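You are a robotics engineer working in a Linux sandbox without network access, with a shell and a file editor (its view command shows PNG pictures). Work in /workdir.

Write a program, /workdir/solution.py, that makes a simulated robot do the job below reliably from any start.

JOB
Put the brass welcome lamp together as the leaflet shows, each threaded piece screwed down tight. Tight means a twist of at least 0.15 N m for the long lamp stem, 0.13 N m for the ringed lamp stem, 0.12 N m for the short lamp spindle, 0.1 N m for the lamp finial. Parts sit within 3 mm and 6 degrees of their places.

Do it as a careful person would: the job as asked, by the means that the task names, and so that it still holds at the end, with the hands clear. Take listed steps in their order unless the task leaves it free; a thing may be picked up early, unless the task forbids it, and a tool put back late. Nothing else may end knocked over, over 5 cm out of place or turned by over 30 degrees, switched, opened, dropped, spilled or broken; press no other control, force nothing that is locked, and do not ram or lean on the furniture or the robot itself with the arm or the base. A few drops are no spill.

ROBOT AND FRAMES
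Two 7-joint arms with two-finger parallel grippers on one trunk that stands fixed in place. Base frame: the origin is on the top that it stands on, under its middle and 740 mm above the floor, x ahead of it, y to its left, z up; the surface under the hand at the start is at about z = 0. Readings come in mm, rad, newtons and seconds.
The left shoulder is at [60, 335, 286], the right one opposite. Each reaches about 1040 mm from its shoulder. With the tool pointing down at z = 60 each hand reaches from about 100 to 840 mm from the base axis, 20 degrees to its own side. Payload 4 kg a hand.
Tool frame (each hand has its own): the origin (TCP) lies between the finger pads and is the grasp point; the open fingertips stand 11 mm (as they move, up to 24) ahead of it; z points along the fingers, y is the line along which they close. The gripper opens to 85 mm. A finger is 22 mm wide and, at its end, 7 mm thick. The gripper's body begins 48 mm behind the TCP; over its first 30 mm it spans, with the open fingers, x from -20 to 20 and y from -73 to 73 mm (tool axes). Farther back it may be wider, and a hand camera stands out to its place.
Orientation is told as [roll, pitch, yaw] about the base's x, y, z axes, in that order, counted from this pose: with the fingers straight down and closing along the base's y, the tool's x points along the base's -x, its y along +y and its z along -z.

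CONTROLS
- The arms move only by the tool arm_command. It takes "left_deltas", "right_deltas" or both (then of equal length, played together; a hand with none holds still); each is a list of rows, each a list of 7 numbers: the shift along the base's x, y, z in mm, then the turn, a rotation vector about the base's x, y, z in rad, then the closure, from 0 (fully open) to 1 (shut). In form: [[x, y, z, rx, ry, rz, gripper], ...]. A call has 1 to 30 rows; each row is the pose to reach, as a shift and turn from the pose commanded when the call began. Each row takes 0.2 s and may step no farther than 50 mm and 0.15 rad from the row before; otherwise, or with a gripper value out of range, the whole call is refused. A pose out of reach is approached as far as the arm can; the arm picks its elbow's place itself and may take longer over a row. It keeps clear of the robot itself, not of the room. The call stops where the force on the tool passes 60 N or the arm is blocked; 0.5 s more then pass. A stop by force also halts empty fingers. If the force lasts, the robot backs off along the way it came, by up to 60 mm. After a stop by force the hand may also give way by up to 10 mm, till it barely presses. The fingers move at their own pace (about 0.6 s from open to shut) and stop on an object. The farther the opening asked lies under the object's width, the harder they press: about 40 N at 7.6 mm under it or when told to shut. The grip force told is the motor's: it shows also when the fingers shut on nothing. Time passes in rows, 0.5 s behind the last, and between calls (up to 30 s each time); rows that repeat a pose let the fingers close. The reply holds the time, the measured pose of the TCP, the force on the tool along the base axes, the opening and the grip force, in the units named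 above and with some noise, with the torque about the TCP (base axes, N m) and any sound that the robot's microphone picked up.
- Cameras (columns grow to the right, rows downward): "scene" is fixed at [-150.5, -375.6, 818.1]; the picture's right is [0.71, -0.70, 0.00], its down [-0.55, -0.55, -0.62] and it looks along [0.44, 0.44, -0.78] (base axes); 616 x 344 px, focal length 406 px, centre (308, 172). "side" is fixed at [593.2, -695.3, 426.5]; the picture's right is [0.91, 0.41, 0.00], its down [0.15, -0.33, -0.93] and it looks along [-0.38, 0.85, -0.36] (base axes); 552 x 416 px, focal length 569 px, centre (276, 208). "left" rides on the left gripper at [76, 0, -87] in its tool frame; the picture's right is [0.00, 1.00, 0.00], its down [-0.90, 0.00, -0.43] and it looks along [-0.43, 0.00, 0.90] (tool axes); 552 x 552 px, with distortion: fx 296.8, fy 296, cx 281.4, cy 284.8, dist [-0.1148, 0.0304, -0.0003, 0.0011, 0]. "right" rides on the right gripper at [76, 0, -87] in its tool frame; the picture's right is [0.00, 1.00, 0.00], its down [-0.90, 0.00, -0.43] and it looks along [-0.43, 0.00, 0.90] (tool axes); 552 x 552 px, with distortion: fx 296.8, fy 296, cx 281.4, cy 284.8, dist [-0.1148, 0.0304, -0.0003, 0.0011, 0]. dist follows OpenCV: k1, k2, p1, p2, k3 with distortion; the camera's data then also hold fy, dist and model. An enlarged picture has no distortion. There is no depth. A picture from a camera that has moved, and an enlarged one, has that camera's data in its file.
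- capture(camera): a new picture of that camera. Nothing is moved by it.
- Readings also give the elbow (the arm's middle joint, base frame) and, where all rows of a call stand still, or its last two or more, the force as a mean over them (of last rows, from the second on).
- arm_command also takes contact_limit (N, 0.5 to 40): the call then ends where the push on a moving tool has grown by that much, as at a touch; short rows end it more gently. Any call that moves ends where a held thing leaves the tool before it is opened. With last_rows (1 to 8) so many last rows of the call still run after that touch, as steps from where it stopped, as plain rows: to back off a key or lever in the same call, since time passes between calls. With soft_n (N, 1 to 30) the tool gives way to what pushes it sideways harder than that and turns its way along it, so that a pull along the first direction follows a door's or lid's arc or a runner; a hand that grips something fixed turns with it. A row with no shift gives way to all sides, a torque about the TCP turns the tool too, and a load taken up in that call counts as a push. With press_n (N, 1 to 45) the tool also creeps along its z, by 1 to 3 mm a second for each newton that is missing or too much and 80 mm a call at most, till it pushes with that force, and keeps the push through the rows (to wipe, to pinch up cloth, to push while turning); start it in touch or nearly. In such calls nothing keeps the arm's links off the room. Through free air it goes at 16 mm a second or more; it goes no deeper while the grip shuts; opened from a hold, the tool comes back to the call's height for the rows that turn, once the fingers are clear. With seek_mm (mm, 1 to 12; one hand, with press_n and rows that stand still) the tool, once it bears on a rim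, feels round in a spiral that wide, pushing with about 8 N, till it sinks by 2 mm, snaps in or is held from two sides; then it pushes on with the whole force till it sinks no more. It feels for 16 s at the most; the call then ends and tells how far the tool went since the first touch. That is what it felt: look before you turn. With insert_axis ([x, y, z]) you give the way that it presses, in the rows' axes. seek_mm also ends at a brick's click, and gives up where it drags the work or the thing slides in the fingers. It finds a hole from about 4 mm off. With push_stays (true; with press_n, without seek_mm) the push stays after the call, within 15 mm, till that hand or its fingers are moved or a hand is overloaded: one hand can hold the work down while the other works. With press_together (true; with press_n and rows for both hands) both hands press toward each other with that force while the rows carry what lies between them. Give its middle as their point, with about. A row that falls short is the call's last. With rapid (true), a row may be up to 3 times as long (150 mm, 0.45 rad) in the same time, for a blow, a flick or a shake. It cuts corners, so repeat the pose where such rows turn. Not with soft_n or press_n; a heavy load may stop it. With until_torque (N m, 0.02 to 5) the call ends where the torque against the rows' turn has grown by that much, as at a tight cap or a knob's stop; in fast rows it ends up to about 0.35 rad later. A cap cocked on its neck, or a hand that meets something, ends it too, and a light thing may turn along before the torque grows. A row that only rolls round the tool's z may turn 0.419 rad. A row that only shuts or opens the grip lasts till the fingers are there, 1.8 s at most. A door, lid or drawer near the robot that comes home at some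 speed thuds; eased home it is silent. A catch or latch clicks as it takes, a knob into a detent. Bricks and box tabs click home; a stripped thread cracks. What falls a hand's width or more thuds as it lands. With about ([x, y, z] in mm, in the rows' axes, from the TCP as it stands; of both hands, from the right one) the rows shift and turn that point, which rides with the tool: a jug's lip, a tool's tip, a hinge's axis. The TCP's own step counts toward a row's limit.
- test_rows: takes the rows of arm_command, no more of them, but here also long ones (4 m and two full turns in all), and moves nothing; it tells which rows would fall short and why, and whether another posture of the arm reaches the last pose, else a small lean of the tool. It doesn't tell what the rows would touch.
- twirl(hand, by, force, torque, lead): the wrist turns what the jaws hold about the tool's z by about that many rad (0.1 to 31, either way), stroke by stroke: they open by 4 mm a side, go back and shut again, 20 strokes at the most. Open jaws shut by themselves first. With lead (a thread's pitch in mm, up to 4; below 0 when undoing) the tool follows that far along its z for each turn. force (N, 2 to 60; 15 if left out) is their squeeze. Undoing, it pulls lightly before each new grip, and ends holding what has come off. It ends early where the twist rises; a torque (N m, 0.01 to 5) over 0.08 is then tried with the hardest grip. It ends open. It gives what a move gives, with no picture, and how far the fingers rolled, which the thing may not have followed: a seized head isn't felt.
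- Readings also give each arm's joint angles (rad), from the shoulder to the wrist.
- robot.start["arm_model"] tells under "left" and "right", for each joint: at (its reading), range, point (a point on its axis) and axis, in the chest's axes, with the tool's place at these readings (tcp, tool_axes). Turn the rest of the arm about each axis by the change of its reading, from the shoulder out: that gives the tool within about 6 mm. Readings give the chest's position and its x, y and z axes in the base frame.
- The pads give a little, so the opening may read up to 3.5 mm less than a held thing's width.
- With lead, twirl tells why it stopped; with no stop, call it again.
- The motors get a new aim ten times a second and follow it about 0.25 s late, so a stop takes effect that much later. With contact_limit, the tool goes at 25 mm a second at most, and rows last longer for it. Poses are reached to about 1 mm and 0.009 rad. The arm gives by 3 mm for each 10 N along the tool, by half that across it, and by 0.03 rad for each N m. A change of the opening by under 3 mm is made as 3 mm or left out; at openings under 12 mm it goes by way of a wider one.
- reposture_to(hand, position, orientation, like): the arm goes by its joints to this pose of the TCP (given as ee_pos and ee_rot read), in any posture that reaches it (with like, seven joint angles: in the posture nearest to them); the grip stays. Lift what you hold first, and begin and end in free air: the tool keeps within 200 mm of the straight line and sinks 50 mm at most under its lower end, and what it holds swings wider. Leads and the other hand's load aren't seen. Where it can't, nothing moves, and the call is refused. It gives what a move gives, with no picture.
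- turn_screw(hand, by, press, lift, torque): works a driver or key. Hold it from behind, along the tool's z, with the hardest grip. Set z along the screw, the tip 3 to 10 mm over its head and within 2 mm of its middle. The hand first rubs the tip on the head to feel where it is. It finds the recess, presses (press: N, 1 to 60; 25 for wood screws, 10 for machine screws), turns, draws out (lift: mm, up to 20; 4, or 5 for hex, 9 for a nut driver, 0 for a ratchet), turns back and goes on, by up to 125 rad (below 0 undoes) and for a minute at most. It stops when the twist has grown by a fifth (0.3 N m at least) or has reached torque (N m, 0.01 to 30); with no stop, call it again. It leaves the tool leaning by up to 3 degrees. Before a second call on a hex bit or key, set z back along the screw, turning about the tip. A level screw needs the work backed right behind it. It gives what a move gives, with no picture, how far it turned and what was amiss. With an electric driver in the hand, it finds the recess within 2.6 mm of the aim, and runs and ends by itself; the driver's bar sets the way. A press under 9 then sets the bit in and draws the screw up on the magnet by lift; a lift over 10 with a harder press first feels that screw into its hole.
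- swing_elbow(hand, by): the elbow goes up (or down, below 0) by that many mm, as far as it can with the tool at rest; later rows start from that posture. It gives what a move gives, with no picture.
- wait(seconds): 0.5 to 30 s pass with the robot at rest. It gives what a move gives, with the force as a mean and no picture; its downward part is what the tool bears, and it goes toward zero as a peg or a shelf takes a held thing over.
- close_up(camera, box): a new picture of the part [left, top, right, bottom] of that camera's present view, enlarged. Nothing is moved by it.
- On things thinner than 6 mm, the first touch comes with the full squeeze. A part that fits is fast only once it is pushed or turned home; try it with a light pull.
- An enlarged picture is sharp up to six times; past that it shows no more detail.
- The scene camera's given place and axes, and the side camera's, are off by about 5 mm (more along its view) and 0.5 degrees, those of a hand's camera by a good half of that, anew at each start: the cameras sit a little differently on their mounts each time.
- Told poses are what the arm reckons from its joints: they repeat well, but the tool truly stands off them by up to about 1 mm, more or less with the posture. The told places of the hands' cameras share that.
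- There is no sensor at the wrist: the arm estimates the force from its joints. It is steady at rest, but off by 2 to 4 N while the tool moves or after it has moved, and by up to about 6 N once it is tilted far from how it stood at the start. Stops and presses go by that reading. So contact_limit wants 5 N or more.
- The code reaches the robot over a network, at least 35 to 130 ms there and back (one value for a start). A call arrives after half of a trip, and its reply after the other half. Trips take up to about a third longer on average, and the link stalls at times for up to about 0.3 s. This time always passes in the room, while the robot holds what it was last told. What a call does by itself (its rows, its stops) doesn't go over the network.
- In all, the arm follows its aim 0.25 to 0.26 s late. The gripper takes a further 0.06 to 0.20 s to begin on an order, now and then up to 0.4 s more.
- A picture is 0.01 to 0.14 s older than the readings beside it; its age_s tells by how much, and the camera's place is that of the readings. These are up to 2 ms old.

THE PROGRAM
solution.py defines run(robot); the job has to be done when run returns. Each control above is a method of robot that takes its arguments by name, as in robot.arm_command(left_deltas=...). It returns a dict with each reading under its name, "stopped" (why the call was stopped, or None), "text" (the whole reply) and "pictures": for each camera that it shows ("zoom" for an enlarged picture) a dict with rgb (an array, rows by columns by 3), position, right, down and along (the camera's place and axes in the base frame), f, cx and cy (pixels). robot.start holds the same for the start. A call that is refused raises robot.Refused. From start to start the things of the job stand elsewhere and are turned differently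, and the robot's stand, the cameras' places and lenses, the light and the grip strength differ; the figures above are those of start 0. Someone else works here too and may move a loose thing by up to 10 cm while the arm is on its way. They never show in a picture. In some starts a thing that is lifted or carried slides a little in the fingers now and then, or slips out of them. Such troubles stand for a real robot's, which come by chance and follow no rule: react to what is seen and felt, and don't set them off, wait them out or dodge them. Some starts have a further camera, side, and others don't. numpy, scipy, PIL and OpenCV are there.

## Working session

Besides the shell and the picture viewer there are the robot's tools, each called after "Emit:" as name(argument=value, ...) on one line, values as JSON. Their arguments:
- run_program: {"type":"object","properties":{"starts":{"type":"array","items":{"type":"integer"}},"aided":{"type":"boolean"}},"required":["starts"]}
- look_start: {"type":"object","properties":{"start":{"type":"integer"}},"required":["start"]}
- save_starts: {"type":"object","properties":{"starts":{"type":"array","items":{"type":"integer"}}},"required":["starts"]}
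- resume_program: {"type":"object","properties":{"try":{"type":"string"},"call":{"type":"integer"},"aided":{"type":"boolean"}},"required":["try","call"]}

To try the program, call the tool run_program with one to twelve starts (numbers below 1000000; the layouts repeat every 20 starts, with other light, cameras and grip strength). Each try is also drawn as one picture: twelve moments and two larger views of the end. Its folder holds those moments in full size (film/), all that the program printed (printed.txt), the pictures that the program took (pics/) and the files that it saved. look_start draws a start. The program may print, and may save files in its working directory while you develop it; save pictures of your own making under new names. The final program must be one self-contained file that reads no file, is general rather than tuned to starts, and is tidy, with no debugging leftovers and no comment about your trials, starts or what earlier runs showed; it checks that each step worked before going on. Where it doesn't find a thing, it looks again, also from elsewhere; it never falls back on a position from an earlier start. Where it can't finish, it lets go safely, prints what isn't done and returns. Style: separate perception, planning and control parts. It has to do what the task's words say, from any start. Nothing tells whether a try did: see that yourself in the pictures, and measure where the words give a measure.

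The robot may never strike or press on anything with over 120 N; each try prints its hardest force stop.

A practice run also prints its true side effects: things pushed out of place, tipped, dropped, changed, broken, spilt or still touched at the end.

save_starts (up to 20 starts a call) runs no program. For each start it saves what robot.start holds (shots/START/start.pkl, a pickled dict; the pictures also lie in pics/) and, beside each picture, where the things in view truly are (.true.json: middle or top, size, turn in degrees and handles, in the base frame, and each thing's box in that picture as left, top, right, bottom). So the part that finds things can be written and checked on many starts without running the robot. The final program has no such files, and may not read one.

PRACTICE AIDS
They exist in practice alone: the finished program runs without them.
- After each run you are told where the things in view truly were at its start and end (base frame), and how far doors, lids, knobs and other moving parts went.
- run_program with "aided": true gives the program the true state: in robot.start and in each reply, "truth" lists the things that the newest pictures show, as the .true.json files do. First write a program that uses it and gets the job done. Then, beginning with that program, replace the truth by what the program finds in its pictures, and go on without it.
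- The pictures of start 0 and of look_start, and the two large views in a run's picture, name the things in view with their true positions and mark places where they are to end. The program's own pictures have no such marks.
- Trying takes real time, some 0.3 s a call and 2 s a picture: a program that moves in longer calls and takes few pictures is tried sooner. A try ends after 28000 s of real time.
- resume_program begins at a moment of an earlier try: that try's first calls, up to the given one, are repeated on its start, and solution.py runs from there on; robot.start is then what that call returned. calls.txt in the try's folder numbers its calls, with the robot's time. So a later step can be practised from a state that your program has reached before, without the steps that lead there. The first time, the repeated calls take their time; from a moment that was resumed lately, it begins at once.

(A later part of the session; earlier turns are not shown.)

```bash
cd /workdir; mkdir -p dev; cat > dev/ls_truth.py <<'E'
import json,glob,pickle
for i in range(20):
    T={}
    for f in glob.glob(f'shots/{i}/pics/*.true.json'):
        for t in json.load(open(f))['things']: T[t['name']]=t
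    s=pickle.load(open(f'shots/{i}/start.pkl','rb'))
    print('==',i,s['left_ee_pos'],s['left_ee_rot'],s['right_ee_pos'],s['right_ee_rot'],s['chest position'],list(s['pictures']),[ (p['rgb'].shape[:2],p['f']) for p in s['pictures'].values()])
    for n,t in sorted(T.items()): print('   ',n,t['centre'],t['size'],t['yaw'],t['tilt'])
E
python3 dev/ls_truth.py
python3 -c "
import cv2,numpy as np
ims=[cv2.resize(cv2.imread(f'shots/{i}/pics/000_scene.png'),(616,344)) for i in range(20)]
for k in range(2):
    a=ims[k*10:k*10+10]+[ims[0]*0]*2
    cv2.imwrite(f'dev/scenes{k}.png',np.vstack([np.hstack(a[r*3:r*3+3]) for r in range(4)]))
"
```

```text
== 0 [390.3, 242.5, 295.1] [0.0, 0.0, 0.0] [457.1, -46.2, 251.9] [0.0, 0.0, 0.002] [0.0, 0.1, 285.9] ['scene', 'right', 'left', 'side'] [((344, 616), 405.7), ((552, 552), 296.8), ((552, 552), 296.8), ((416, 552), 569.1)]
    bell push module [360.0, -390.0, 17.0] [22.0, 45.0, 33.0] -90.0 0
    lamp drip dish [445.0, 75.0, 8.0] [116.0, 116.0, 16.0] 93.0 0
    lamp finial [181.0, 132.0, 24.0] [24.0, 24.0, 47.0] 91.0 0
    lamp foot [289.0, 28.0, 30.0] [110.0, 110.0, 60.0] 164.0 0
    lamp leaflet [647.0, 52.0, 133.0] [420.0, 193.0, 265.0] -92.0 0
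    lamp oil bowl [170.0, -216.0, 12.0] [103.0, 98.0, 23.0] 108.0 0
    long lamp stem [484.0, -119.0, 40.0] [32.0, 32.0, 80.0] 27.0 0
    ringed lamp stem [406.0, 307.0, 40.0] [28.0, 28.0, 80.0] 130.0 0
    short lamp spindle [236.0, 265.0, 25.0] [24.0, 24.0, 49.0] 50.0 0
    small lamp collar [160.0, -34.0, 6.0] [36.0, 36.0, 11.0] -141.0 0
    wide lamp collar [332.0, -117.0, 6.0] [50.0, 50.0, 12.0] -136.0 0
== 1 [467.6, 593.4, 282.9] [0.0, 0.0, 0.002] [376.6, 14.4, 328.1] [0.002, 0.0, 0.0] [0.1, -0.0, 285.9] ['scene', 'right', 'left', 'side'] [((344, 616), 395.0), ((552, 552), 296.8), ((552, 552), 296.8), ((416, 552), 571.5)]
    bell push module [360.0, -290.0, 17.0] [22.0, 45.0, 33.0] -90.0 0
    lamp drip dish [226.0, 362.0, 8.0] [116.0, 116.0, 16.0] -52.0 0
    lamp finial [471.0, 281.0, 24.0] [24.0, 24.0, 47.0] 34.0 0
    lamp foot [259.0, 183.0, 30.0] [110.0, 110.0, 60.0] 30.0 0
    lamp leaflet [647.0, 47.0, 133.0] [420.0, 193.0, 265.0] -86.0 0
    lamp oil bowl [282.0, -186.0, 12.0] [103.0, 98.0, 23.0] -59.0 0
    long lamp stem [430.0, -156.0, 40.0] [32.0, 32.0, 80.0] -144.0 0
    ringed lamp stem [377.0, 256.0, 40.0] [28.0, 28.0, 80.0] 31.0 0
    short lamp spindle [417.0, 13.0, 25.0] [24.0, 24.0, 49.0] -106.0 0
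    small lamp collar [393.0, 185.0, 6.0] [36.0, 36.0, 11.0] 62.0 0
    switch module [270.0, -290.0, 17.0] [22.0, 45.0, 35.0] -90.0 0
    wide lamp collar [336.0, -13.0, 6.0] [50.0, 50.0, 12.0] 101.0 0
== 2 [373.2, 270.3, 346.8] [0.0, -0.004, 0.002] [514.5, -175.0, 242.5] [0.0, 0.0, -0.002] [0.2, 0.0, 285.9] ['scene', 'right', 'left', 'side'] [((344, 616), 409.4), ((552, 552), 296.8), ((552, 552), 296.8), ((416, 552), 506.5)]
    bell push module [260.0, -390.0, 17.0] [22.0, 45.0, 33.0] -90.0 0
    cover frame [355.0, -460.0, 4.0] [148.0, 59.0, 8.0] -90.0 0
    lamp drip dish [340.0, 97.0, 8.0] [116.0, 116.0, 16.0] -148.0 0
    lamp finial [391.0, -102.0, 24.0] [24.0, 24.0, 47.0] 50.0 0
    lamp foot [295.0, -69.0, 30.0] [110.0, 110.0, 60.0] -91.0 0
    lamp leaflet [552.0, 50.0, 133.0] [420.0, 193.0, 265.0] -87.0 0
    lamp oil bowl [237.0, -261.0, 12.0] [103.0, 98.0, 23.0] -127.0 0
    long lamp stem [85.0, 41.0, 40.0] [32.0, 32.0, 80.0] 144.0 0
    ringed lamp stem [257.0, 231.0, 40.0] [28.0, 28.0, 80.0] -92.0 0
    short lamp spindle [226.0, 181.0, 25.0] [24.0, 24.0, 49.0] 154.0 0
    small lamp collar [307.0, 350.0, 6.0] [36.0, 36.0, 11.0] -134.0 0
    wide lamp collar [131.0, -87.0, 6.0] [50.0, 50.0, 12.0] -50.0 0
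== 3 [432.7, 155.4, 252.8] [0.0, 0.0, 0.0] [501.3, -210.4, 249.1] [0.0, -0.002, 0.0] [0.1, -0.1, 285.8] ['scene', 'right', 'left', 'side'] [((344, 616), 370.6), ((552, 552), 296.8), ((552, 552), 296.8), ((416, 552), 571.5)]
    bell push module [360.0, -490.0, 17.0] [22.0, 45.0, 33.0] -90.0 0
    cover frame [455.0, -560.0, 4.0] [148.0, 59.0, 8.0] -90.0 0
    lamp drip dish [159.0, 153.0, 8.0] [116.0, 116.0, 16.0] 134.0 0
    lamp finial [472.0, -70.0, 24.0] [24.0, 24.0, 47.0] -93.0 0
    lamp foot [269.0, -48.0, 30.0] [110.0, 110.0, 60.0] 47.0 0
    lamp leaflet [654.0, -92.0, 133.0] [420.0, 193.0, 265.0] -91.0 0
    lamp oil bowl [399.0, -361.0, 12.0] [103.0, 98.0, 23.0] 101.0 0
    long lamp stem [438.0, -209.0, 40.0] [32.0, 32.0, 80.0] -23.0 0
    pilot light module [360.0, -560.0, 16.0] [22.0, 45.0, 32.0] -90.0 0
    ringed lamp stem [410.0, 25.0, 40.0] [28.0, 28.0, 80.0] 117.0 0
    short lamp spindle [496.0, -1.0, 25.0] [24.0, 24.0, 49.0] 83.0 0
    small lamp collar [457.0, 107.0, 6.0] [36.0, 36.0, 11.0] -59.0 0
    switch module [270.0, -490.0, 17.0] [22.0, 45.0, 35.0] -90.0 0
    wide lamp collar [400.0, -85.0, 6.0] [50.0, 50.0, 12.0] -32.0 0
== 4 [437.5, 460.3, 258.6] [0.0, 0.002, 0.0] [375.7, -12.1, 322.6] [0.0, 0.002, 0.0] [0.1, -0.1, 285.7] ['scene', 'right', 'left', 'side'] [((344, 616), 397.6), ((552, 552), 296.8), ((552, 552), 296.8), ((416, 552), 571.5)]
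    bell push module [360.0, -340.0, 17.0] [22.0, 45.0, 33.0] -90.0 0
    lamp drip dish [262.0, 372.0, 8.0] [116.0, 116.0, 16.0] 43.0 0
    lamp finial [371.0, 92.0, 24.0] [24.0, 24.0, 47.0] 109.0 0
    lamp foot [219.0, 105.0, 30.0] [110.0, 110.0, 60.0] 52.0 0
    lamp leaflet [665.0, 110.0, 133.0] [420.0, 193.0, 265.0] -90.0 0
    lamp oil bowl [451.0, -15.0, 12.0] [103.0, 98.0, 23.0] 87.0 0
    long lamp stem [419.0, -163.0, 40.0] [32.0, 32.0, 80.0] -76.0 0
    ringed lamp stem [492.0, 284.0, 40.0] [28.0, 28.0, 80.0] -62.0 0
    short lamp spindle [208.0, 250.0, 25.0] [24.0, 24.0, 49.0] -147.0 0
    small lamp collar [407.0, 358.0, 6.0] [36.0, 36.0, 11.0] 99.0 0
    wide lamp collar [286.0, -176.0, 6.0] [50.0, 50.0, 12.0] -59.0 0
== 5 [458.2, 384.5, 311.0] [0.0, -0.002, 0.003] [450.7, -91.4, 242.5] [0.0, 0.0, 0.001] [0.1, 0.0, 285.8] ['scene', 'right', 'left', 'side'] [((344, 616), 369.7), ((552, 552), 296.8), ((552, 552), 296.8), ((416, 552), 571.5)]
    bell push module [360.0, -290.0, 17.0] [22.0, 45.0, 33.0] -90.0 0
    cover frame [455.0, -360.0, 4.0] [148.0, 59.0, 8.0] -90.0 0
    fuse holder module [360.0, -430.0, 18.0] [22.0, 45.0, 35.0] -90.0 0
    lamp drip dish [145.0, 78.0, 8.0] [116.0, 116.0, 16.0] 104.0 0
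    lamp finial [281.0, 39.0, 24.0] [24.0, 24.0, 47.0] -103.0 0
    lamp foot [331.0, 178.0, 30.0] [110.0, 110.0, 60.0] 116.0 0
    lamp leaflet [657.0, 177.0, 133.0] [420.0, 193.0, 265.0] -87.0 0
    lamp oil bowl [433.0, -127.0, 12.0] [103.0, 98.0, 23.0] -87.0 0
    long lamp stem [401.0, 55.0, 40.0] [32.0, 32.0, 80.0] 80.0 0
    pilot light module [360.0, -360.0, 16.0] [22.0, 45.0, 32.0] -90.0 0
    ringed lamp stem [472.0, 85.0, 40.0] [28.0, 28.0, 80.0] 159.0 0
    short lamp spindle [354.0, 351.0, 25.0] [24.0, 24.0, 49.0] -156.0 0
    small lamp collar [460.0, 172.0, 6.0] [36.0, 36.0, 11.0] 84.0 0
    switch module [270.0, -360.0, 17.0] [22.0, 45.0, 35.0] -90.0 0
    wide lamp collar [148.0, -114.0, 6.0] [50.0, 50.0, 12.0] -148.0 0
== 6 [441.1, 129.6, 327.8] [0.0, 0.0, 0.001] [499.3, -214.6, 290.4] [0.0, -0.002, 0.0] [0.0, 0.1, 285.8] ['scene', 'right', 'left', 'side'] [((344, 616), 467.9), ((552, 552), 296.8), ((552, 552), 296.8), ((416, 552), 571.5)]
    bell push module [360.0, -390.0, 17.0] [22.0, 45.0, 33.0] -90.0 0
    cover frame [455.0, -460.0, 4.0] [148.0, 59.0, 8.0] -90.0 0
    fuse holder module [360.0, -530.0, 18.0] [22.0, 45.0, 35.0] -90.0 0
    lamp drip dish [262.0, 159.0, 8.0] [116.0, 116.0, 16.0] -40.0 0
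    lamp finial [360.0, -73.0, 24.0] [24.0, 24.0, 47.0] 71.0 0
    lamp foot [250.0, -18.0, 30.0] [110.0, 110.0, 60.0] 84.0 0
    lamp leaflet [650.0, -1.0, 133.0] [420.0, 193.0, 265.0] -91.0 0
    lamp oil bowl [259.0, -197.0, 12.0] [103.0, 98.0, 23.0] 92.0 0
    long lamp stem [102.0, -3.0, 40.0] [32.0, 32.0, 80.0] -150.0 0
    pilot light module [360.0, -460.0, 16.0] [22.0, 45.0, 32.0] -90.0 0
    ringed lamp stem [467.0, -123.0, 40.0] [28.0, 28.0, 80.0] 67.0 0
    short lamp spindle [420.0, 286.0, 25.0] [24.0, 24.0, 49.0] 83.0 0
    small lamp collar [366.0, 42.0, 6.0] [36.0, 36.0, 11.0] -5.0 0
    switch module [270.0, -460.0, 17.0] [22.0, 45.0, 35.0] -90.0 0
    wide lamp collar [474.0, -9.0, 6.0] [50.0, 50.0, 12.0] 97.0 0
== 7 [442.1, 126.2, 249.1] [0.0, 0.0, 0.0] [455.2, -297.0, 258.2] [0.0, -0.002, 0.0] [0.1, 0.2, 285.8] ['scene', 'right', 'left', 'side'] [((344, 616), 472.6), ((552, 552), 296.8), ((552, 552), 296.8), ((416, 552), 571.5)]
    bell push module [310.0, -440.0, 17.0] [22.0, 45.0, 33.0] -90.0 0
    cover frame [405.0, -510.0, 4.0] [148.0, 59.0, 8.0] -90.0 0
    fuse holder module [310.0, -580.0, 18.0] [22.0, 45.0, 35.0] -90.0 0
    lamp drip dish [185.0, 93.0, 8.0] [116.0, 116.0, 16.0] -7.0 0
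    lamp finial [413.0, 181.0, 24.0] [24.0, 24.0, 47.0] -89.0 0
    lamp foot [335.0, -144.0, 30.0] [110.0, 110.0, 60.0] -103.0 0
    lamp leaflet [597.0, -78.0, 133.0] [420.0, 193.0, 265.0] -94.0 0
    lamp oil bowl [360.0, -325.0, 12.0] [103.0, 98.0, 23.0] -173.0 0
    long lamp stem [223.0, -50.0, 40.0] [32.0, 32.0, 80.0] 30.0 0
    pilot light module [310.0, -510.0, 16.0] [22.0, 45.0, 32.0] -90.0 0
    ringed lamp stem [318.0, 100.0, 40.0] [28.0, 28.0, 80.0] -25.0 0
    short lamp spindle [329.0, -26.0, 25.0] [24.0, 24.0, 49.0] 136.0 0
    small lamp collar [389.0, 9.0, 6.0] [36.0, 36.0, 11.0] -108.0 0
    switch module [220.0, -510.0, 17.0] [22.0, 45.0, 35.0] -90.0 0
    wide lamp collar [237.0, -273.0, 6.0] [50.0, 50.0, 12.0] 173.0 0
== 8 [541.4, 43.0, 347.3] [0.0, 0.0, -0.001] [439.6, -320.0, 244.4] [0.001, -0.002, 0.0] [-0.1, -0.0, 285.9] ['scene', 'right', 'left', 'side'] [((344, 616), 342.0), ((552, 552), 296.8), ((552, 552), 296.8), ((416, 552), 565.1)]
    bell push module [260.0, -490.0, 17.0] [22.0, 45.0, 33.0] -90.0 0
    cover frame [355.0, -560.0, 4.0] [148.0, 59.0, 8.0] -90.0 0
    lamp drip dish [231.0, 170.0, 8.0] [116.0, 116.0, 16.0] 123.0 0
    lamp finial [352.0, -10.0, 24.0] [24.0, 24.0, 47.0] 97.0 0
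    lamp foot [215.0, -82.0, 30.0] [110.0, 110.0, 60.0] -92.0 0
    lamp leaflet [536.0, -91.0, 133.0] [420.0, 193.0, 265.0] -89.0 0
    lamp oil bowl [300.0, -234.0, 12.0] [103.0, 98.0, 23.0] 132.0 0
    long lamp stem [80.0, -99.0, 40.0] [32.0, 32.0, 80.0] -144.0 0
    pilot light module [260.0, -560.0, 16.0] [22.0, 45.0, 32.0] -90.0 0
    ringed lamp stem [228.0, 23.0, 40.0] [28.0, 28.0, 80.0] -149.0 0
    short lamp spindle [277.0, 34.0, 25.0] [24.0, 24.0, 49.0] 90.0 0
    small lamp collar [391.0, -61.0, 6.0] [36.0, 36.0, 11.0] 104.0 0
    switch module [170.0, -490.0, 17.0] [22.0, 45.0, 35.0] -90.0 0
    wide lamp collar [154.0, -193.0, 6.0] [50.0, 50.0, 12.0] 105.0 0
== 9 [461.9, 286.5, 275.8] [0.0, -0.002, 0.002] [449.8, -93.7, 288.8] [0.0, 0.0, 0.002] [0.2, -0.1, 286.0] ['scene', 'right', 'left', 'side'] [((344, 616), 403.5), ((552, 552), 296.8), ((552, 552), 296.8), ((416, 552), 571.5)]
    bell push module [360.0, -340.0, 17.0] [22.0, 45.0, 33.0] -90.0 0
    cover frame [455.0, -410.0, 4.0] [148.0, 59.0, 8.0] -90.0 0
    lamp drip dish [260.0, 358.0, 8.0] [116.0, 116.0, 16.0] 53.0 0
    lamp finial [454.0, 23.0, 24.0] [24.0, 24.0, 47.0] -103.0 0
    lamp foot [322.0, 63.0, 30.0] [110.0, 110.0, 60.0] -159.0 0
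    lamp leaflet [657.0, -14.0, 133.0] [420.0, 193.0, 265.0] -88.0 0
    lamp oil bowl [422.0, -104.0, 12.0] [103.0, 98.0, 23.0] 23.0 0
    long lamp stem [511.0, 20.0, 40.0] [32.0, 32.0, 80.0] -3.0 0
    pilot light module [360.0, -410.0, 16.0] [22.0, 45.0, 32.0] -90.0 0
    ringed lamp stem [378.0, 244.0, 40.0] [28.0, 28.0, 80.0] 19.0 0
    short lamp spindle [457.0, 368.0, 25.0] [24.0, 24.0, 49.0] 177.0 0
    small lamp collar [469.0, 225.0, 6.0] [36.0, 36.0, 11.0] -128.0 0
    switch module [270.0, -340.0, 17.0] [22.0, 45.0, 35.0] -90.0 0
    wide lamp collar [255.0, -111.0, 6.0] [50.0, 50.0, 12.0] -98.0 0
== 10 [543.3, 10.0, 319.0] [0.0, 0.0, 0.001] [505.9, -443.4, 322.9] [0.0, -0.005, -0.002] [0.1, -0.1, 286.0] ['scene', 'right', 'left', 'side'] [((344, 616), 300.7), ((552, 552), 296.8), ((552, 552), 296.8), ((416, 552), 571.5)]
    bell push module [360.0, -490.0, 17.0] [22.0, 45.0, 33.0] -90.0 0
    cover frame [455.0, -560.0, 4.0] [148.0, 59.0, 8.0] -90.0 0
    fuse holder module [360.0, -630.0, 18.0] [22.0, 45.0, 35.0] -90.0 0
    lamp drip dish [294.0, 110.0, 8.0] [116.0, 116.0, 16.0] -15.0 0
    lamp finial [267.0, -26.0, 24.0] [24.0, 24.0, 47.0] -101.0 0
    lamp foot [355.0, -147.0, 30.0] [110.0, 110.0, 60.0] -14.0 0
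    lamp leaflet [660.0, -104.0, 133.0] [420.0, 193.0, 265.0] -91.0 0
    lamp oil bowl [428.0, -314.0, 12.0] [103.0, 98.0, 23.0] -95.0 0
    long lamp stem [406.0, 32.0, 40.0] [32.0, 32.0, 80.0] -96.0 0
    pilot light module [360.0, -560.0, 16.0] [22.0, 45.0, 32.0] -90.0 0
    ringed lamp stem [136.0, 218.0, 40.0] [28.0, 28.0, 80.0] 104.0 0
    short lamp spindle [522.0, 129.0, 25.0] [24.0, 24.0, 49.0] -85.0 0
    small lamp collar [216.0, -133.0, 6.0] [36.0, 36.0, 11.0] -175.0 0
    switch module [270.0, -560.0, 17.0] [22.0, 45.0, 35.0] -90.0 0
    wide lamp collar [302.0, -304.0, 6.0] [50.0, 50.0, 12.0] 122.0 0
== 11 [466.2, 279.5, 279.8] [0.0, 0.0, 0.0] [498.0, -218.0, 272.1] [0.002, 0.0, -0.002] [0.1, 0.0, 285.8] ['scene', 'right', 'left', 'side'] [((344, 616), 445.4), ((552, 552), 296.8), ((552, 552), 296.8), ((416, 552), 514.2)]
    bell push module [360.0, -390.0, 17.0] [22.0, 45.0, 33.0] -90.0 0
    cover frame [455.0, -460.0, 4.0] [148.0, 59.0, 8.0] -90.0 0
    fuse holder module [360.0, -530.0, 18.0] [22.0, 45.0, 35.0] -90.0 0
    lamp drip dish [174.0, -9.0, 8.0] [116.0, 116.0, 16.0] 146.0 0
    lamp finial [455.0, -94.0, 24.0] [24.0, 24.0, 47.0] -63.0 0
    lamp foot [348.0, 44.0, 30.0] [110.0, 110.0, 60.0] -80.0 0
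    lamp leaflet [655.0, 20.0, 133.0] [420.0, 193.0, 265.0] -89.0 0
    lamp oil bowl [434.0, -201.0, 12.0] [103.0, 98.0, 23.0] -49.0 0
    long lamp stem [383.0, 179.0, 40.0] [32.0, 32.0, 80.0] 38.0 0
    pilot light module [360.0, -460.0, 16.0] [22.0, 45.0, 32.0] -90.0 0
    ringed lamp stem [93.0, 118.0, 40.0] [28.0, 28.0, 80.0] -103.0 0
    short lamp spindle [361.0, 333.0, 25.0] [24.0, 24.0, 49.0] 73.0 0
    small lamp collar [244.0, 189.0, 6.0] [36.0, 36.0, 11.0] 160.0 0
    switch module [270.0, -460.0, 17.0] [22.0, 45.0, 35.0] -90.0 0
    wide lamp collar [265.0, -205.0, 6.0] [50.0, 50.0, 12.0] 16.0 0
== 12 [371.4, 269.6, 339.7] [0.003, 0.0, 0.004] [445.8, -112.8, 310.8] [0.0, 0.0, -0.001] [0.1, -0.0, 285.9] ['scene', 'right', 'left', 'side'] [((344, 616), 472.6), ((552, 552), 296.8), ((552, 552), 296.8), ((416, 552), 571.5)]
    bell push module [360.0, -340.0, 17.0] [22.0, 45.0, 33.0] -90.0 0
    cover frame [455.0, -410.0, 4.0] [148.0, 59.0, 8.0] -90.0 0
    lamp drip dish [217.0, 214.0, 8.0] [116.0, 116.0, 16.0] -106.0 0
    lamp finial [464.0, 74.0, 24.0] [24.0, 24.0, 47.0] -24.0 0
    lamp foot [311.0, -159.0, 30.0] [110.0, 110.0, 60.0] 20.0 0
    lamp leaflet [669.0, 75.0, 133.0] [420.0, 193.0, 265.0] -90.0 0
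    lamp oil bowl [474.0, 261.0, 12.0] [103.0, 98.0, 23.0] 43.0 0
    long lamp stem [295.0, 11.0, 40.0] [32.0, 32.0, 80.0] -167.0 0
    pilot light module [360.0, -410.0, 16.0] [22.0, 45.0, 32.0] -90.0 0
    ringed lamp stem [356.0, 430.0, 40.0] [28.0, 28.0, 80.0] 159.0 0
    short lamp spindle [369.0, 301.0, 25.0] [24.0, 24.0, 49.0] -77.0 0
    small lamp collar [349.0, 127.0, 6.0] [36.0, 36.0, 11.0] 3.0 0
    switch module [270.0, -340.0, 17.0] [22.0, 45.0, 35.0] -90.0 0
    wide lamp collar [186.0, -19.0, 6.0] [50.0, 50.0, 12.0] -158.0 0
== 13 [483.5, 250.2, 305.8] [0.0, -0.003, -0.001] [421.0, -183.9, 336.6] [0.0, 0.0, 0.0] [-0.1, -0.1, 285.8] ['scene', 'right', 'left', 'side'] [((344, 616), 472.6), ((552, 552), 296.8), ((552, 552), 296.8), ((416, 552), 571.5)]
    bell push module [530.0, -304.0, 17.0] [22.0, 45.0, 33.0] -45.0 0
    cover frame [647.0, -286.0, 4.0] [148.0, 59.0, 8.0] -45.0 0
    fuse holder module [629.0, -403.0, 18.0] [22.0, 45.0, 35.0] -45.0 0
    lamp drip dish [89.0, -159.0, 8.0] [116.0, 116.0, 16.0] -155.0 0
    lamp finial [235.0, -65.0, 24.0] [24.0, 24.0, 47.0] 176.0 0
    lamp foot [204.0, 141.0, 30.0] [110.0, 110.0, 60.0] -100.0 0
    lamp leaflet [449.0, 204.0, 133.0] [420.0, 193.0, 265.0] -46.0 0
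    lamp oil bowl [389.0, -176.0, 12.0] [103.0, 98.0, 23.0] 86.0 0
    long lamp stem [423.0, 27.0, 40.0] [32.0, 32.0, 80.0] 24.0 0
    pilot light module [580.0, -354.0, 16.0] [22.0, 45.0, 32.0] -45.0 0
    ringed lamp stem [256.0, 38.0, 40.0] [28.0, 28.0, 80.0] -145.0 0
    short lamp spindle [91.0, 86.0, 25.0] [24.0, 24.0, 49.0] -109.0 0
    small lamp collar [336.0, 60.0, 6.0] [36.0, 36.0, 11.0] 55.0 0
    switch module [516.0, -417.0, 17.0] [22.0, 45.0, 35.0] -45.0 0
    wide lamp collar [190.0, -242.0, 6.0] [50.0, 50.0, 12.0] 21.0 0
== 14 [439.6, 134.4, 307.4] [0.0, 0.0, 0.002] [470.3, -272.2, 245.3] [0.0, 0.0, 0.0] [-0.0, 0.0, 285.8] ['scene', 'right', 'left', 'side'] [((344, 616), 419.5), ((552, 552), 296.8), ((552, 552), 296.8), ((416, 552), 451.8)]
    bell push module [310.0, -540.0, 17.0] [22.0, 45.0, 33.0] -90.0 0
    cover frame [405.0, -610.0, 4.0] [148.0, 59.0, 8.0] -90.0 0
    lamp drip dish [128.0, 172.0, 8.0] [116.0, 116.0, 16.0] 22.0 0
    lamp finial [415.0, -259.0, 24.0] [24.0, 24.0, 47.0] -109.0 0
    lamp foot [361.0, 109.0, 30.0] [110.0, 110.0, 60.0] 56.0 0
    lamp leaflet [594.0, -60.0, 133.0] [420.0, 193.0, 265.0] -90.0 0
    lamp oil bowl [415.0, -422.0, 12.0] [103.0, 98.0, 23.0] 63.0 0
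    long lamp stem [351.0, -98.0, 40.0] [32.0, 32.0, 80.0] 43.0 0
    pilot light module [310.0, -610.0, 16.0] [22.0, 45.0, 32.0] -90.0 0
    ringed lamp stem [233.0, -243.0, 40.0] [28.0, 28.0, 80.0] 90.0 0
    short lamp spindle [248.0, -164.0, 25.0] [24.0, 24.0, 49.0] -110.0 0
    small lamp collar [317.0, -26.0, 6.0] [36.0, 36.0, 11.0] 46.0 0
    switch module [220.0, -540.0, 17.0] [22.0, 45.0, 35.0] -90.0 0
    wide lamp collar [237.0, 5.0, 6.0] [50.0, 50.0, 12.0] -178.0 0
== 15 [543.6, 22.0, 316.1] [-0.002, 0.0, 0.002] [416.9, -507.6, 333.5] [0.0, 0.0, 0.001] [-0.2, -0.0, 285.7] ['scene', 'right', 'left', 'side'] [((344, 616), 472.6), ((552, 552), 296.8), ((552, 552), 296.8), ((416, 552), 571.5)]
    bell push module [310.0, -440.0, 17.0] [22.0, 45.0, 33.0] -90.0 0
    cover frame [405.0, -510.0, 4.0] [148.0, 59.0, 8.0] -90.0 0
    fuse holder module [310.0, -580.0, 18.0] [22.0, 45.0, 35.0] -90.0 0
    lamp drip dish [249.0, 159.0, 8.0] [116.0, 116.0, 16.0] 70.0 0
    lamp finial [374.0, -182.0, 24.0] [24.0, 24.0, 47.0] 21.0 0
    lamp foot [184.0, -152.0, 30.0] [110.0, 110.0, 60.0] -34.0 0
    lamp leaflet [588.0, -120.0, 133.0] [420.0, 193.0, 265.0] -91.0 0
    lamp oil bowl [362.0, -334.0, 12.0] [103.0, 98.0, 23.0] 85.0 0
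    long lamp stem [233.0, 4.0, 40.0] [32.0, 32.0, 80.0] -67.0 0
    pilot light module [310.0, -510.0, 16.0] [22.0, 45.0, 32.0] -90.0 0
    ringed lamp stem [361.0, 166.0, 40.0] [28.0, 28.0, 80.0] 50.0 0
    short lamp spindle [388.0, 253.0, 25.0] [24.0, 24.0, 49.0] -154.0 0
    small lamp collar [403.0, -62.0, 6.0] [36.0, 36.0, 11.0] -100.0 0
    switch module [220.0, -440.0, 17.0] [22.0, 45.0, 35.0] -90.0 0
    wide lamp collar [187.0, -304.0, 6.0] [50.0, 50.0, 12.0] 106.0 0
== 16 [440.6, 446.2, 332.8] [0.0, 0.0, 0.0] [375.5, 17.6, 294.0] [-0.002, 0.0, 0.0] [-0.2, -0.1, 286.0] ['scene', 'right', 'left', 'side'] [((344, 616), 413.3), ((552, 552), 296.8), ((552, 552), 296.8), ((416, 552), 571.5)]
    lamp drip dish [63.0, 159.0, 8.0] [116.0, 116.0, 16.0] 111.0 0
    lamp finial [323.0, 62.0, 24.0] [24.0, 24.0, 47.0] -175.0 0
    lamp foot [362.0, 303.0, 30.0] [110.0, 110.0, 60.0] 154.0 0
    lamp leaflet [585.0, 167.0, 133.0] [420.0, 193.0, 265.0] -92.0 0
    lamp oil bowl [319.0, -149.0, 12.0] [103.0, 98.0, 23.0] -60.0 0
    long lamp stem [195.0, 114.0, 40.0] [32.0, 32.0, 80.0] -83.0 0
    ringed lamp stem [277.0, 104.0, 40.0] [28.0, 28.0, 80.0] 79.0 0
    short lamp spindle [338.0, 427.0, 25.0] [24.0, 24.0, 49.0] -83.0 0
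    small lamp collar [119.0, -12.0, 6.0] [36.0, 36.0, 11.0] -175.0 0
    wide lamp collar [386.0, 49.0, 6.0] [50.0, 50.0, 12.0] -70.0 0
== 17 [471.9, 413.3, 318.8] [0.0, -0.002, 0.0] [374.3, -40.5, 331.2] [0.0, 0.0, -0.002] [-0.0, 0.0, 285.9] ['scene', 'right', 'left', 'side'] [((344, 616), 472.6), ((552, 552), 296.8), ((552, 552), 296.8), ((416, 552), 516.7)]
    bell push module [360.0, -290.0, 17.0] [22.0, 45.0, 33.0] -90.0 0
    lamp drip dish [393.0, 448.0, 8.0] [116.0, 116.0, 16.0] -92.0 0
    lamp finial [259.0, 113.0, 24.0] [24.0, 24.0, 47.0] -102.0 0
    lamp foot [116.0, 106.0, 30.0] [110.0, 110.0, 60.0] -83.0 0
    lamp leaflet [645.0, 124.0, 133.0] [420.0, 193.0, 265.0] -94.0 0
    lamp oil bowl [422.0, -163.0, 12.0] [103.0, 98.0, 23.0] 114.0 0
    long lamp stem [370.0, 233.0, 40.0] [32.0, 32.0, 80.0] 38.0 0
    pilot light module [360.0, -360.0, 16.0] [22.0, 45.0, 32.0] -90.0 0
    ringed lamp stem [413.0, 49.0, 40.0] [28.0, 28.0, 80.0] 71.0 0
    short lamp spindle [251.0, 171.0, 25.0] [24.0, 24.0, 49.0] -137.0 0
    small lamp collar [338.0, 105.0, 6.0] [36.0, 36.0, 11.0] 109.0 0
    switch module [270.0, -290.0, 17.0] [22.0, 45.0, 35.0] -90.0 0
    wide lamp collar [238.0, -148.0, 6.0] [50.0, 50.0, 12.0] 53.0 0
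== 18 [427.1, 170.3, 332.1] [0.0, 0.0, 0.002] [508.4, -192.1, 252.8] [0.002, 0.0, -0.004] [0.0, -0.1, 285.8] ['scene', 'right', 'left', 'side'] [((344, 616), 472.6), ((552, 552), 296.8), ((552, 552), 296.8), ((416, 552), 571.5)]
    bell push module [360.0, -390.0, 17.0] [22.0, 45.0, 33.0] -90.0 0
    cover frame [455.0, -460.0, 4.0] [148.0, 59.0, 8.0] -90.0 0
    lamp drip dish [343.0, 182.0, 8.0] [116.0, 116.0, 16.0] 77.0 0
    lamp finial [466.0, 111.0, 24.0] [24.0, 24.0, 47.0] -158.0 0
    lamp foot [158.0, -16.0, 30.0] [110.0, 110.0, 60.0] -104.0 0
    lamp leaflet [642.0, 127.0, 133.0] [420.0, 193.0, 265.0] -94.0 0
    lamp oil bowl [311.0, 25.0, 12.0] [103.0, 98.0, 23.0] 152.0 0
    long lamp stem [436.0, 14.0, 40.0] [32.0, 32.0, 80.0] 117.0 0
    pilot light module [360.0, -460.0, 16.0] [22.0, 45.0, 32.0] -90.0 0
    ringed lamp stem [494.0, -119.0, 40.0] [28.0, 28.0, 80.0] 92.0 0
    short lamp spindle [466.0, 159.0, 25.0] [24.0, 24.0, 49.0] 46.0 0
    small lamp collar [146.0, 113.0, 6.0] [36.0, 36.0, 11.0] 28.0 0
    wide lamp collar [362.0, -141.0, 6.0] [50.0, 50.0, 12.0] -125.0 0
== 19 [354.1, 463.3, 348.1] [0.0, 0.0, 0.001] [453.0, 83.0, 261.6] [-0.002, -0.001, 0.002] [-0.0, 0.0, 285.8] ['scene', 'right', 'left', 'side'] [((344, 616), 405.7), ((552, 552), 296.8), ((552, 552), 296.8), ((416, 552), 571.5)]
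    lamp drip dish [204.0, -58.0, 8.0] [116.0, 116.0, 16.0] -38.0 0
    lamp finial [199.0, 133.0, 24.0] [24.0, 24.0, 47.0] 37.0 0
    lamp foot [436.0, 299.0, 30.0] [110.0, 110.0, 60.0] -132.0 0
    lamp leaflet [659.0, 65.0, 133.0] [420.0, 193.0, 265.0] -90.0 0
    lamp oil bowl [385.0, -150.0, 12.0] [103.0, 98.0, 23.0] 81.0 0
    long lamp stem [345.0, 63.0, 40.0] [32.0, 32.0, 80.0] 109.0 0
    ringed lamp stem [305.0, 337.0, 40.0] [28.0, 28.0, 80.0] 85.0 0
    short lamp spindle [461.0, 13.0, 25.0] [24.0, 24.0, 49.0] 3.0 0
    small lamp collar [322.0, 151.0, 6.0] [36.0, 36.0, 11.0] 5.0 0
    wide lamp collar [203.0, -219.0, 6.0] [50.0, 50.0, 12.0] -5.0 0
```

View /workdir/dev/scenes0.png

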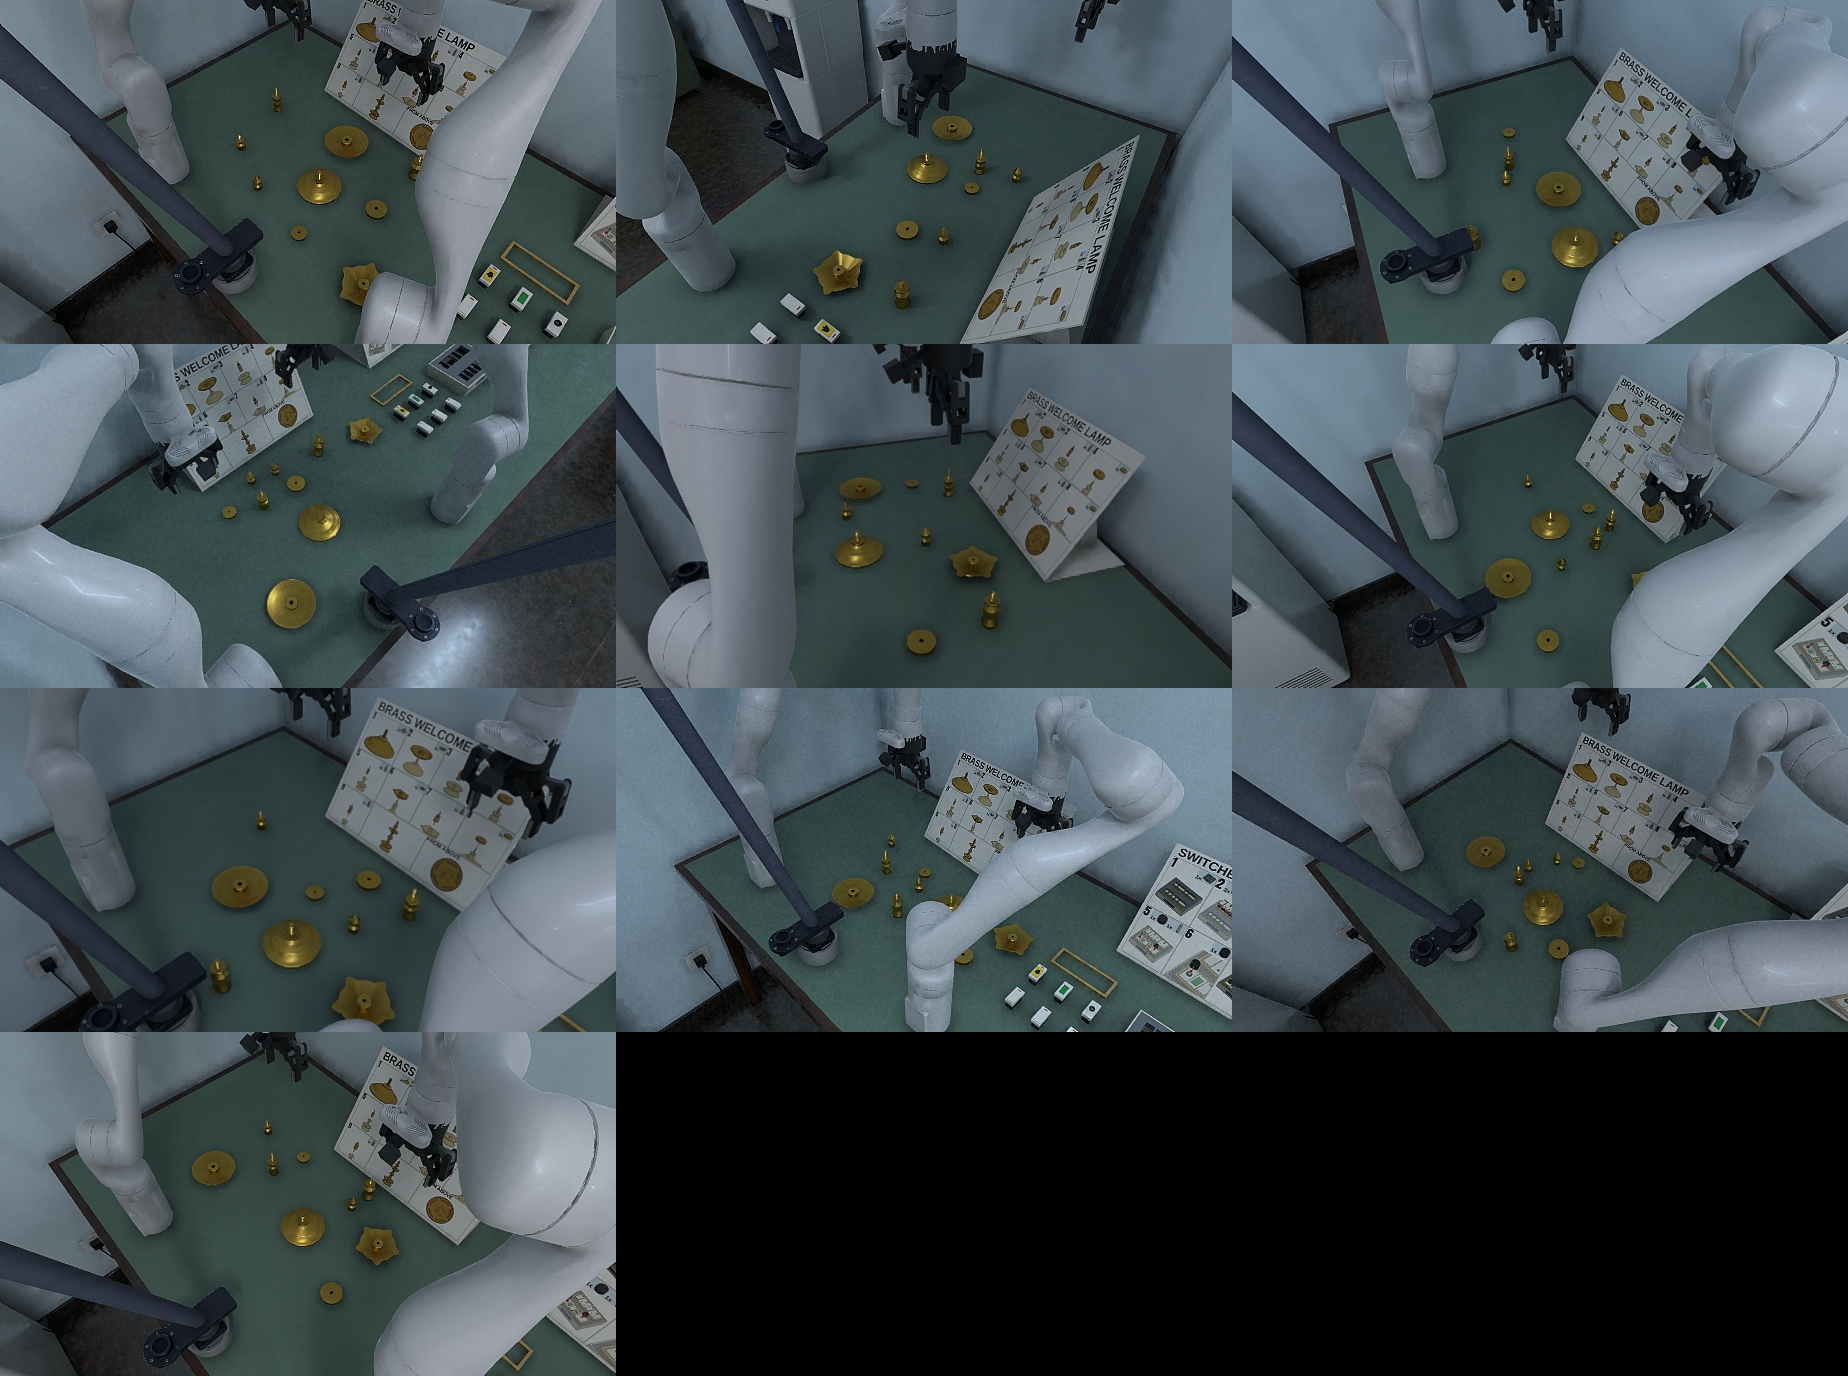

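```bash
cd /workdir; cat > solution.py <<'E'
import numpy as np, cv2, pickle
def save(n,p):
    cv2.imwrite(n+'.png',p['rgb'][:,:,::-1]); pickle.dump(p,open(n+'.pkl','wb'))
def run(robot):
    s=robot.start
    print([m for m in dir(robot) if not m.startswith('_')])
    r=robot.close_up(camera='scene',box=[345,30,540,240]); save('leaf',r['pictures']['zoom']); print(r['text']); print({k:v for k,v in r['pictures']['zoom'].items() if k!='rgb'}, r['pictures']['zoom']['rgb'].shape)
    # tilt right hand to face leaflet
    rows=[[-100*(i+1)/10,120*(i+1)/10,0,0,0,0,0] for i in range(10)]
    r=robot.arm_command(right_deltas=rows); print(r['text']); print(list(r['pictures']), list(r))
    rows=[[0,0,0,0,-0.5*(i+1)/10,0,0] for i in range(10)]
    r=robot.arm_command(right_deltas=rows); print(r['text'])
    r=robot.capture(camera='right'); save('r1',r['pictures']['right']); print(r['text'])
    r=robot.capture(camera='side'); save('s1',r['pictures']['side'])
    r=robot.capture(camera='scene'); save('sc1',r['pictures']['scene'])
    r=robot.close_up(camera='right',box=[100,0,460,330]); save('leaf2',r['pictures']['zoom']); print(r['text']); print({k:v for k,v in r['pictures']['zoom'].items() if k!='rgb'}, r['pictures']['zoom']['rgb'].shape)
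E
```

```text
(no output)
```

Emit:
run_program(starts=[4])

```text
start 4: the program ran to its end; ended at 6 s after 7 calls; force stops 0; side effects: none; picture: runs/002_start4/film.png
truly, at the start (base frame, mm): lamp foot middle [219.0, 105.0, 30.0], turned 52.0 degrees; lamp drip dish middle [262.0, 372.0, 8.0], turned 43.0 degrees; wide lamp collar middle [286.0, -176.0, 6.0], turned -59.0 degrees; lamp oil bowl middle [451.0, -15.0, 12.0], turned 87.0 degrees; small lamp collar middle [407.0, 358.0, 6.0], turned 99.0 degrees; long lamp stem middle [419.0, -163.0, 40.0], turned -76.0 degrees; ringed lamp stem middle [492.0, 284.0, 40.0], turned -62.0 degrees; short lamp spindle middle [208.0, 250.0, 25.0], turned -147.0 degrees; lamp finial middle [371.0, 92.0, 24.0], turned 109.0 degrees; lamp leaflet middle [665.0, 110.0, 133.0], turned -90.0 degrees; bell push module middle [360.0, -340.0, 17.0], turned -90.0 degrees
truly, at the end (base frame, mm): lamp foot middle [219.0, 105.0, 30.0], turned 52.0 degrees; lamp drip dish middle [262.0, 372.0, 8.0], turned 43.0 degrees; wide lamp collar middle [286.0, -176.0, 6.0], turned -59.0 degrees; lamp oil bowl middle [451.0, -15.0, 12.0], turned 87.0 degrees; small lamp collar middle [407.0, 358.0, 6.0], turned 99.0 degrees; long lamp stem middle [419.0, -163.0, 40.0], turned -76.0 degrees; ringed lamp stem middle [492.0, 284.0, 40.0], turned -62.0 degrees; short lamp spindle middle [208.0, 250.0, 25.0], turned -147.0 degrees; lamp finial middle [371.0, 92.0, 24.0], turned 109.0 degrees
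osition': array([ 176.3, -601.4,  580.4]), 'right': array([ 0.9615, -0.2748,  0.    ]), 'down': array([-0.1562, -0.5467, -0.8226]), 'along': array([ 0.2261,  0.791 , -0.5686]), 'f': 651.3, 'cx': 111.5, 'cy': 232.6, 'age_s': 0.063} (344, 616, 3)
clock: 2.7
left_ee_pos: [437.5, 460.3, 258.5]
left_ee_rot: [0.0, 0.002, 0.0]
left_contact_force: [0.2, -0.1, 0.0]
left_ft_torque: [-0.01, 0.06, -0.03]
left_grip_width: 85.2
left_grasp_force: 0.2
left_joint angles: [0.485, 0.419, 1.164, 1.735, -0.403, 1.257, -2.365]
left_elbow: [220.9, 255.9, 667.9]
right_ee_pos: [275.5, 107.8, 322.4]
right_ee_rot: [-0.002, 0.0, 0.0]
right_contact_force: [0.1, -1.1, -1.8]
right_ft_torque: [0.26, -0.12, -0.09]
right_grip_width: 85.2
right_grasp_force: 0.0
right_joint angles: [1.065, 0.436, -0.075, 1.25, 0.031, 1.459, 2.005]
right_elbow: [151.1, -177.9, 667.0]
right joints allow a turn about the tool's z of: [5.934, -1.222]
chest position: [0.1, -0.1, 285.7]
chest axes: [[1.0, 0.0, 0.0], [0.0, 1.0, 0.0], [0.0, 0.0, 1.0]]
[] ['stopped', 'text', 'clock', 'left_ee_pos', 'left_ee_rot', 'left_contact_force', 'left_ft_torque', 'left_grip_width', 'left_grasp_force', 'left_joint angles', 'left_elbow', 'right_ee_pos', 'right_ee_rot', 'right_contact_force', 'right_ft_torque', 'right_grip_width', 'right_grasp_force', 'right_joint angles', 'right_elbow', "right joints allow a turn about the tool's z of", 'chest position', 'chest axes', 'pictures']
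clock: 5.3
left_ee_pos: [437.5, 460.3, 258.5]
left_ee_rot: [0.0, 0.002, 0.0]
left_contact_force: [0.1, -0.1, -0.1]
left_ft_torque: [-0.01, 0.05, -0.02]
left_grip_width: 85.2
left_grasp_force: 0.0
left_joint angles: [0.485, 0.421, 1.164, 1.735, -0.403, 1.258, -2.365]
left_elbow: [220.9, 255.9, 667.9]
right_ee_pos: [275.3, 108.1, 322.8]
right_ee_rot: [-0.002, -0.495, -0.002]
right_contact_force: [0.3, 0.8, -1.5]
right_ft_torque: [0.09, -0.34, -0.09]
right_grip_width: 85.2
right_grasp_force: 0.0
right_joint angles: [1.424, 0.344, 0.016, 1.506, 0.511, 1.251, 1.574]
right_elbow: [86.0, -190.1, 682.0]
right joints allow a turn about the tool's z of: [5.236, -1.571]
chest position: [0.1, -0.1, 285.7]
chest axes: [[1.0, 0.0, 0.0], [0.0, 1.0, 0.0], [0.0, 0.0, 1.0]]
taken
1.37 times; it has an f, cx and cy of its own
{'position': array([167.6, 110.2, 362.7]), 'right': array([ 0.0021,  1.    , -0.0018]), 'down': array([5.900e-01, 2.000e-04, 8.074e-01]), 'along': array([ 0.8074, -0.0028, -0.5899]), 'f': 407.2, 'cx': 279.4, 'cy': 440.1, 'age_s': 0.043} (552, 552, 3)
```

```bash
cd /workdir; ls -R runs/002_start4; cat runs/002_start4/calls.txt; head -c 1500 runs/002_start4/printed.txt; python3 -c "
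import cv2
a=cv2.imread('runs/002_start4/leaf2.png'); cv2.imwrite('dev/v.png',cv2.resize(a[::-1,::-1],None,fx=2,fy=2,interpolation=cv2.INTER_CUBIC))
a=cv2.imread('runs/002_start4/leaf.png'); cv2.imwrite('dev/v2.png',cv2.resize(a,None,fx=2,fy=2,interpolation=cv2.INTER_CUBIC))"
```

```text
runs/002_start4:
calls.txt
film
film.png
leaf.pkl
leaf.png
leaf2.pkl
leaf2.png
pics
printed.txt
r1.pkl
r1.png
s1.pkl
s1.png
sc1.pkl
sc1.png
solution.py

runs/002_start4/film:
00_0s.png
01_0s.png
02_5s.png
03_5s.png
04_5s.png
05_5s.png
06_6s.png
07_6s.png
08_6s.png
09_6s.png
10_6s.png
11_6s.png

runs/002_start4/pics:
000_left.json
000_left.png
000_right.json
000_right.png
000_scene.json
000_scene.png
000_side.json
000_side.png
001_zoom.json
001_zoom.png
005_right.json
005_right.png
006_side.json
006_side.png
007_scene.json
007_scene.png
008_zoom.json
008_zoom.png
1 0.1 s close_up
2 2.7 s arm_command
3 5.3 s arm_command
4 5.4 s capture
5 5.5 s capture
6 5.7 s capture
7 5.8 s close_up
['Refused', 'start']
1.64 times; it has an f, cx and cy of its own
{'position': array([ 176.3, -601.4,  580.4]), 'right': array([ 0.9615, -0.2748,  0.    ]), 'down': array([-0.1562, -0.5467, -0.8226]), 'along': array([ 0.2261,  0.791 , -0.5686]), 'f': 651.3, 'cx': 111.5, 'cy': 232.6, 'age_s': 0.063} (344, 616, 3)
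clock: 2.7
left_ee_pos: [437.5, 460.3, 258.5]
left_ee_rot: [0.0, 0.002, 0.0]
left_contact_force: [0.2, -0.1, 0.0]
left_ft_torque: [-0.01, 0.06, -0.03]
left_grip_width: 85.2
left_grasp_force: 0.2
left_joint angles: [0.485, 0.419, 1.164, 1.735, -0.403, 1.257, -2.365]
left_elbow: [220.9, 255.9, 667.9]
right_ee_pos: [275.5, 107.8, 322.4]
right_ee_rot: [-0.002, 0.0, 0.0]
right_contact_force: [0.1, -1.1, -1.8]
right_ft_torque: [0.26, -0.12, -0.09]
right_grip_width: 85.2
right_grasp_force: 0.0
right_joint angles: [1.065, 0.436, -0.075, 1.25, 0.031, 1.459, 2.005]
right_elbow: [151.1, -177.9, 667.0]
right joints allow a turn about the tool's z of: [5.934, -1.222]
chest position: [0.1, -0.1, 285.7]
chest axes: [[1.0, 0.0, 0.0], [0.0, 1.0, 0.0], [0.0, 0.0, 1.0]]
[] ['stopped', 'text', 'clock', 'left_ee_pos', 'left_ee_rot', 'left_contact_force', 'left_ft_torque', 'left_grip_width', 'left_grasp_force', 'left_joint angles', 'left_elbow', 'right_ee_pos', 'right_ee_rot', 'right_contact_force', 'right_ft_torque', 'right_grip_width', 'right_grasp_force', 'right_joint angles', 'right_elbow', "right joints allow a turn about the tool's z of", 'chest position', 'chest axes', 'pictures']
```

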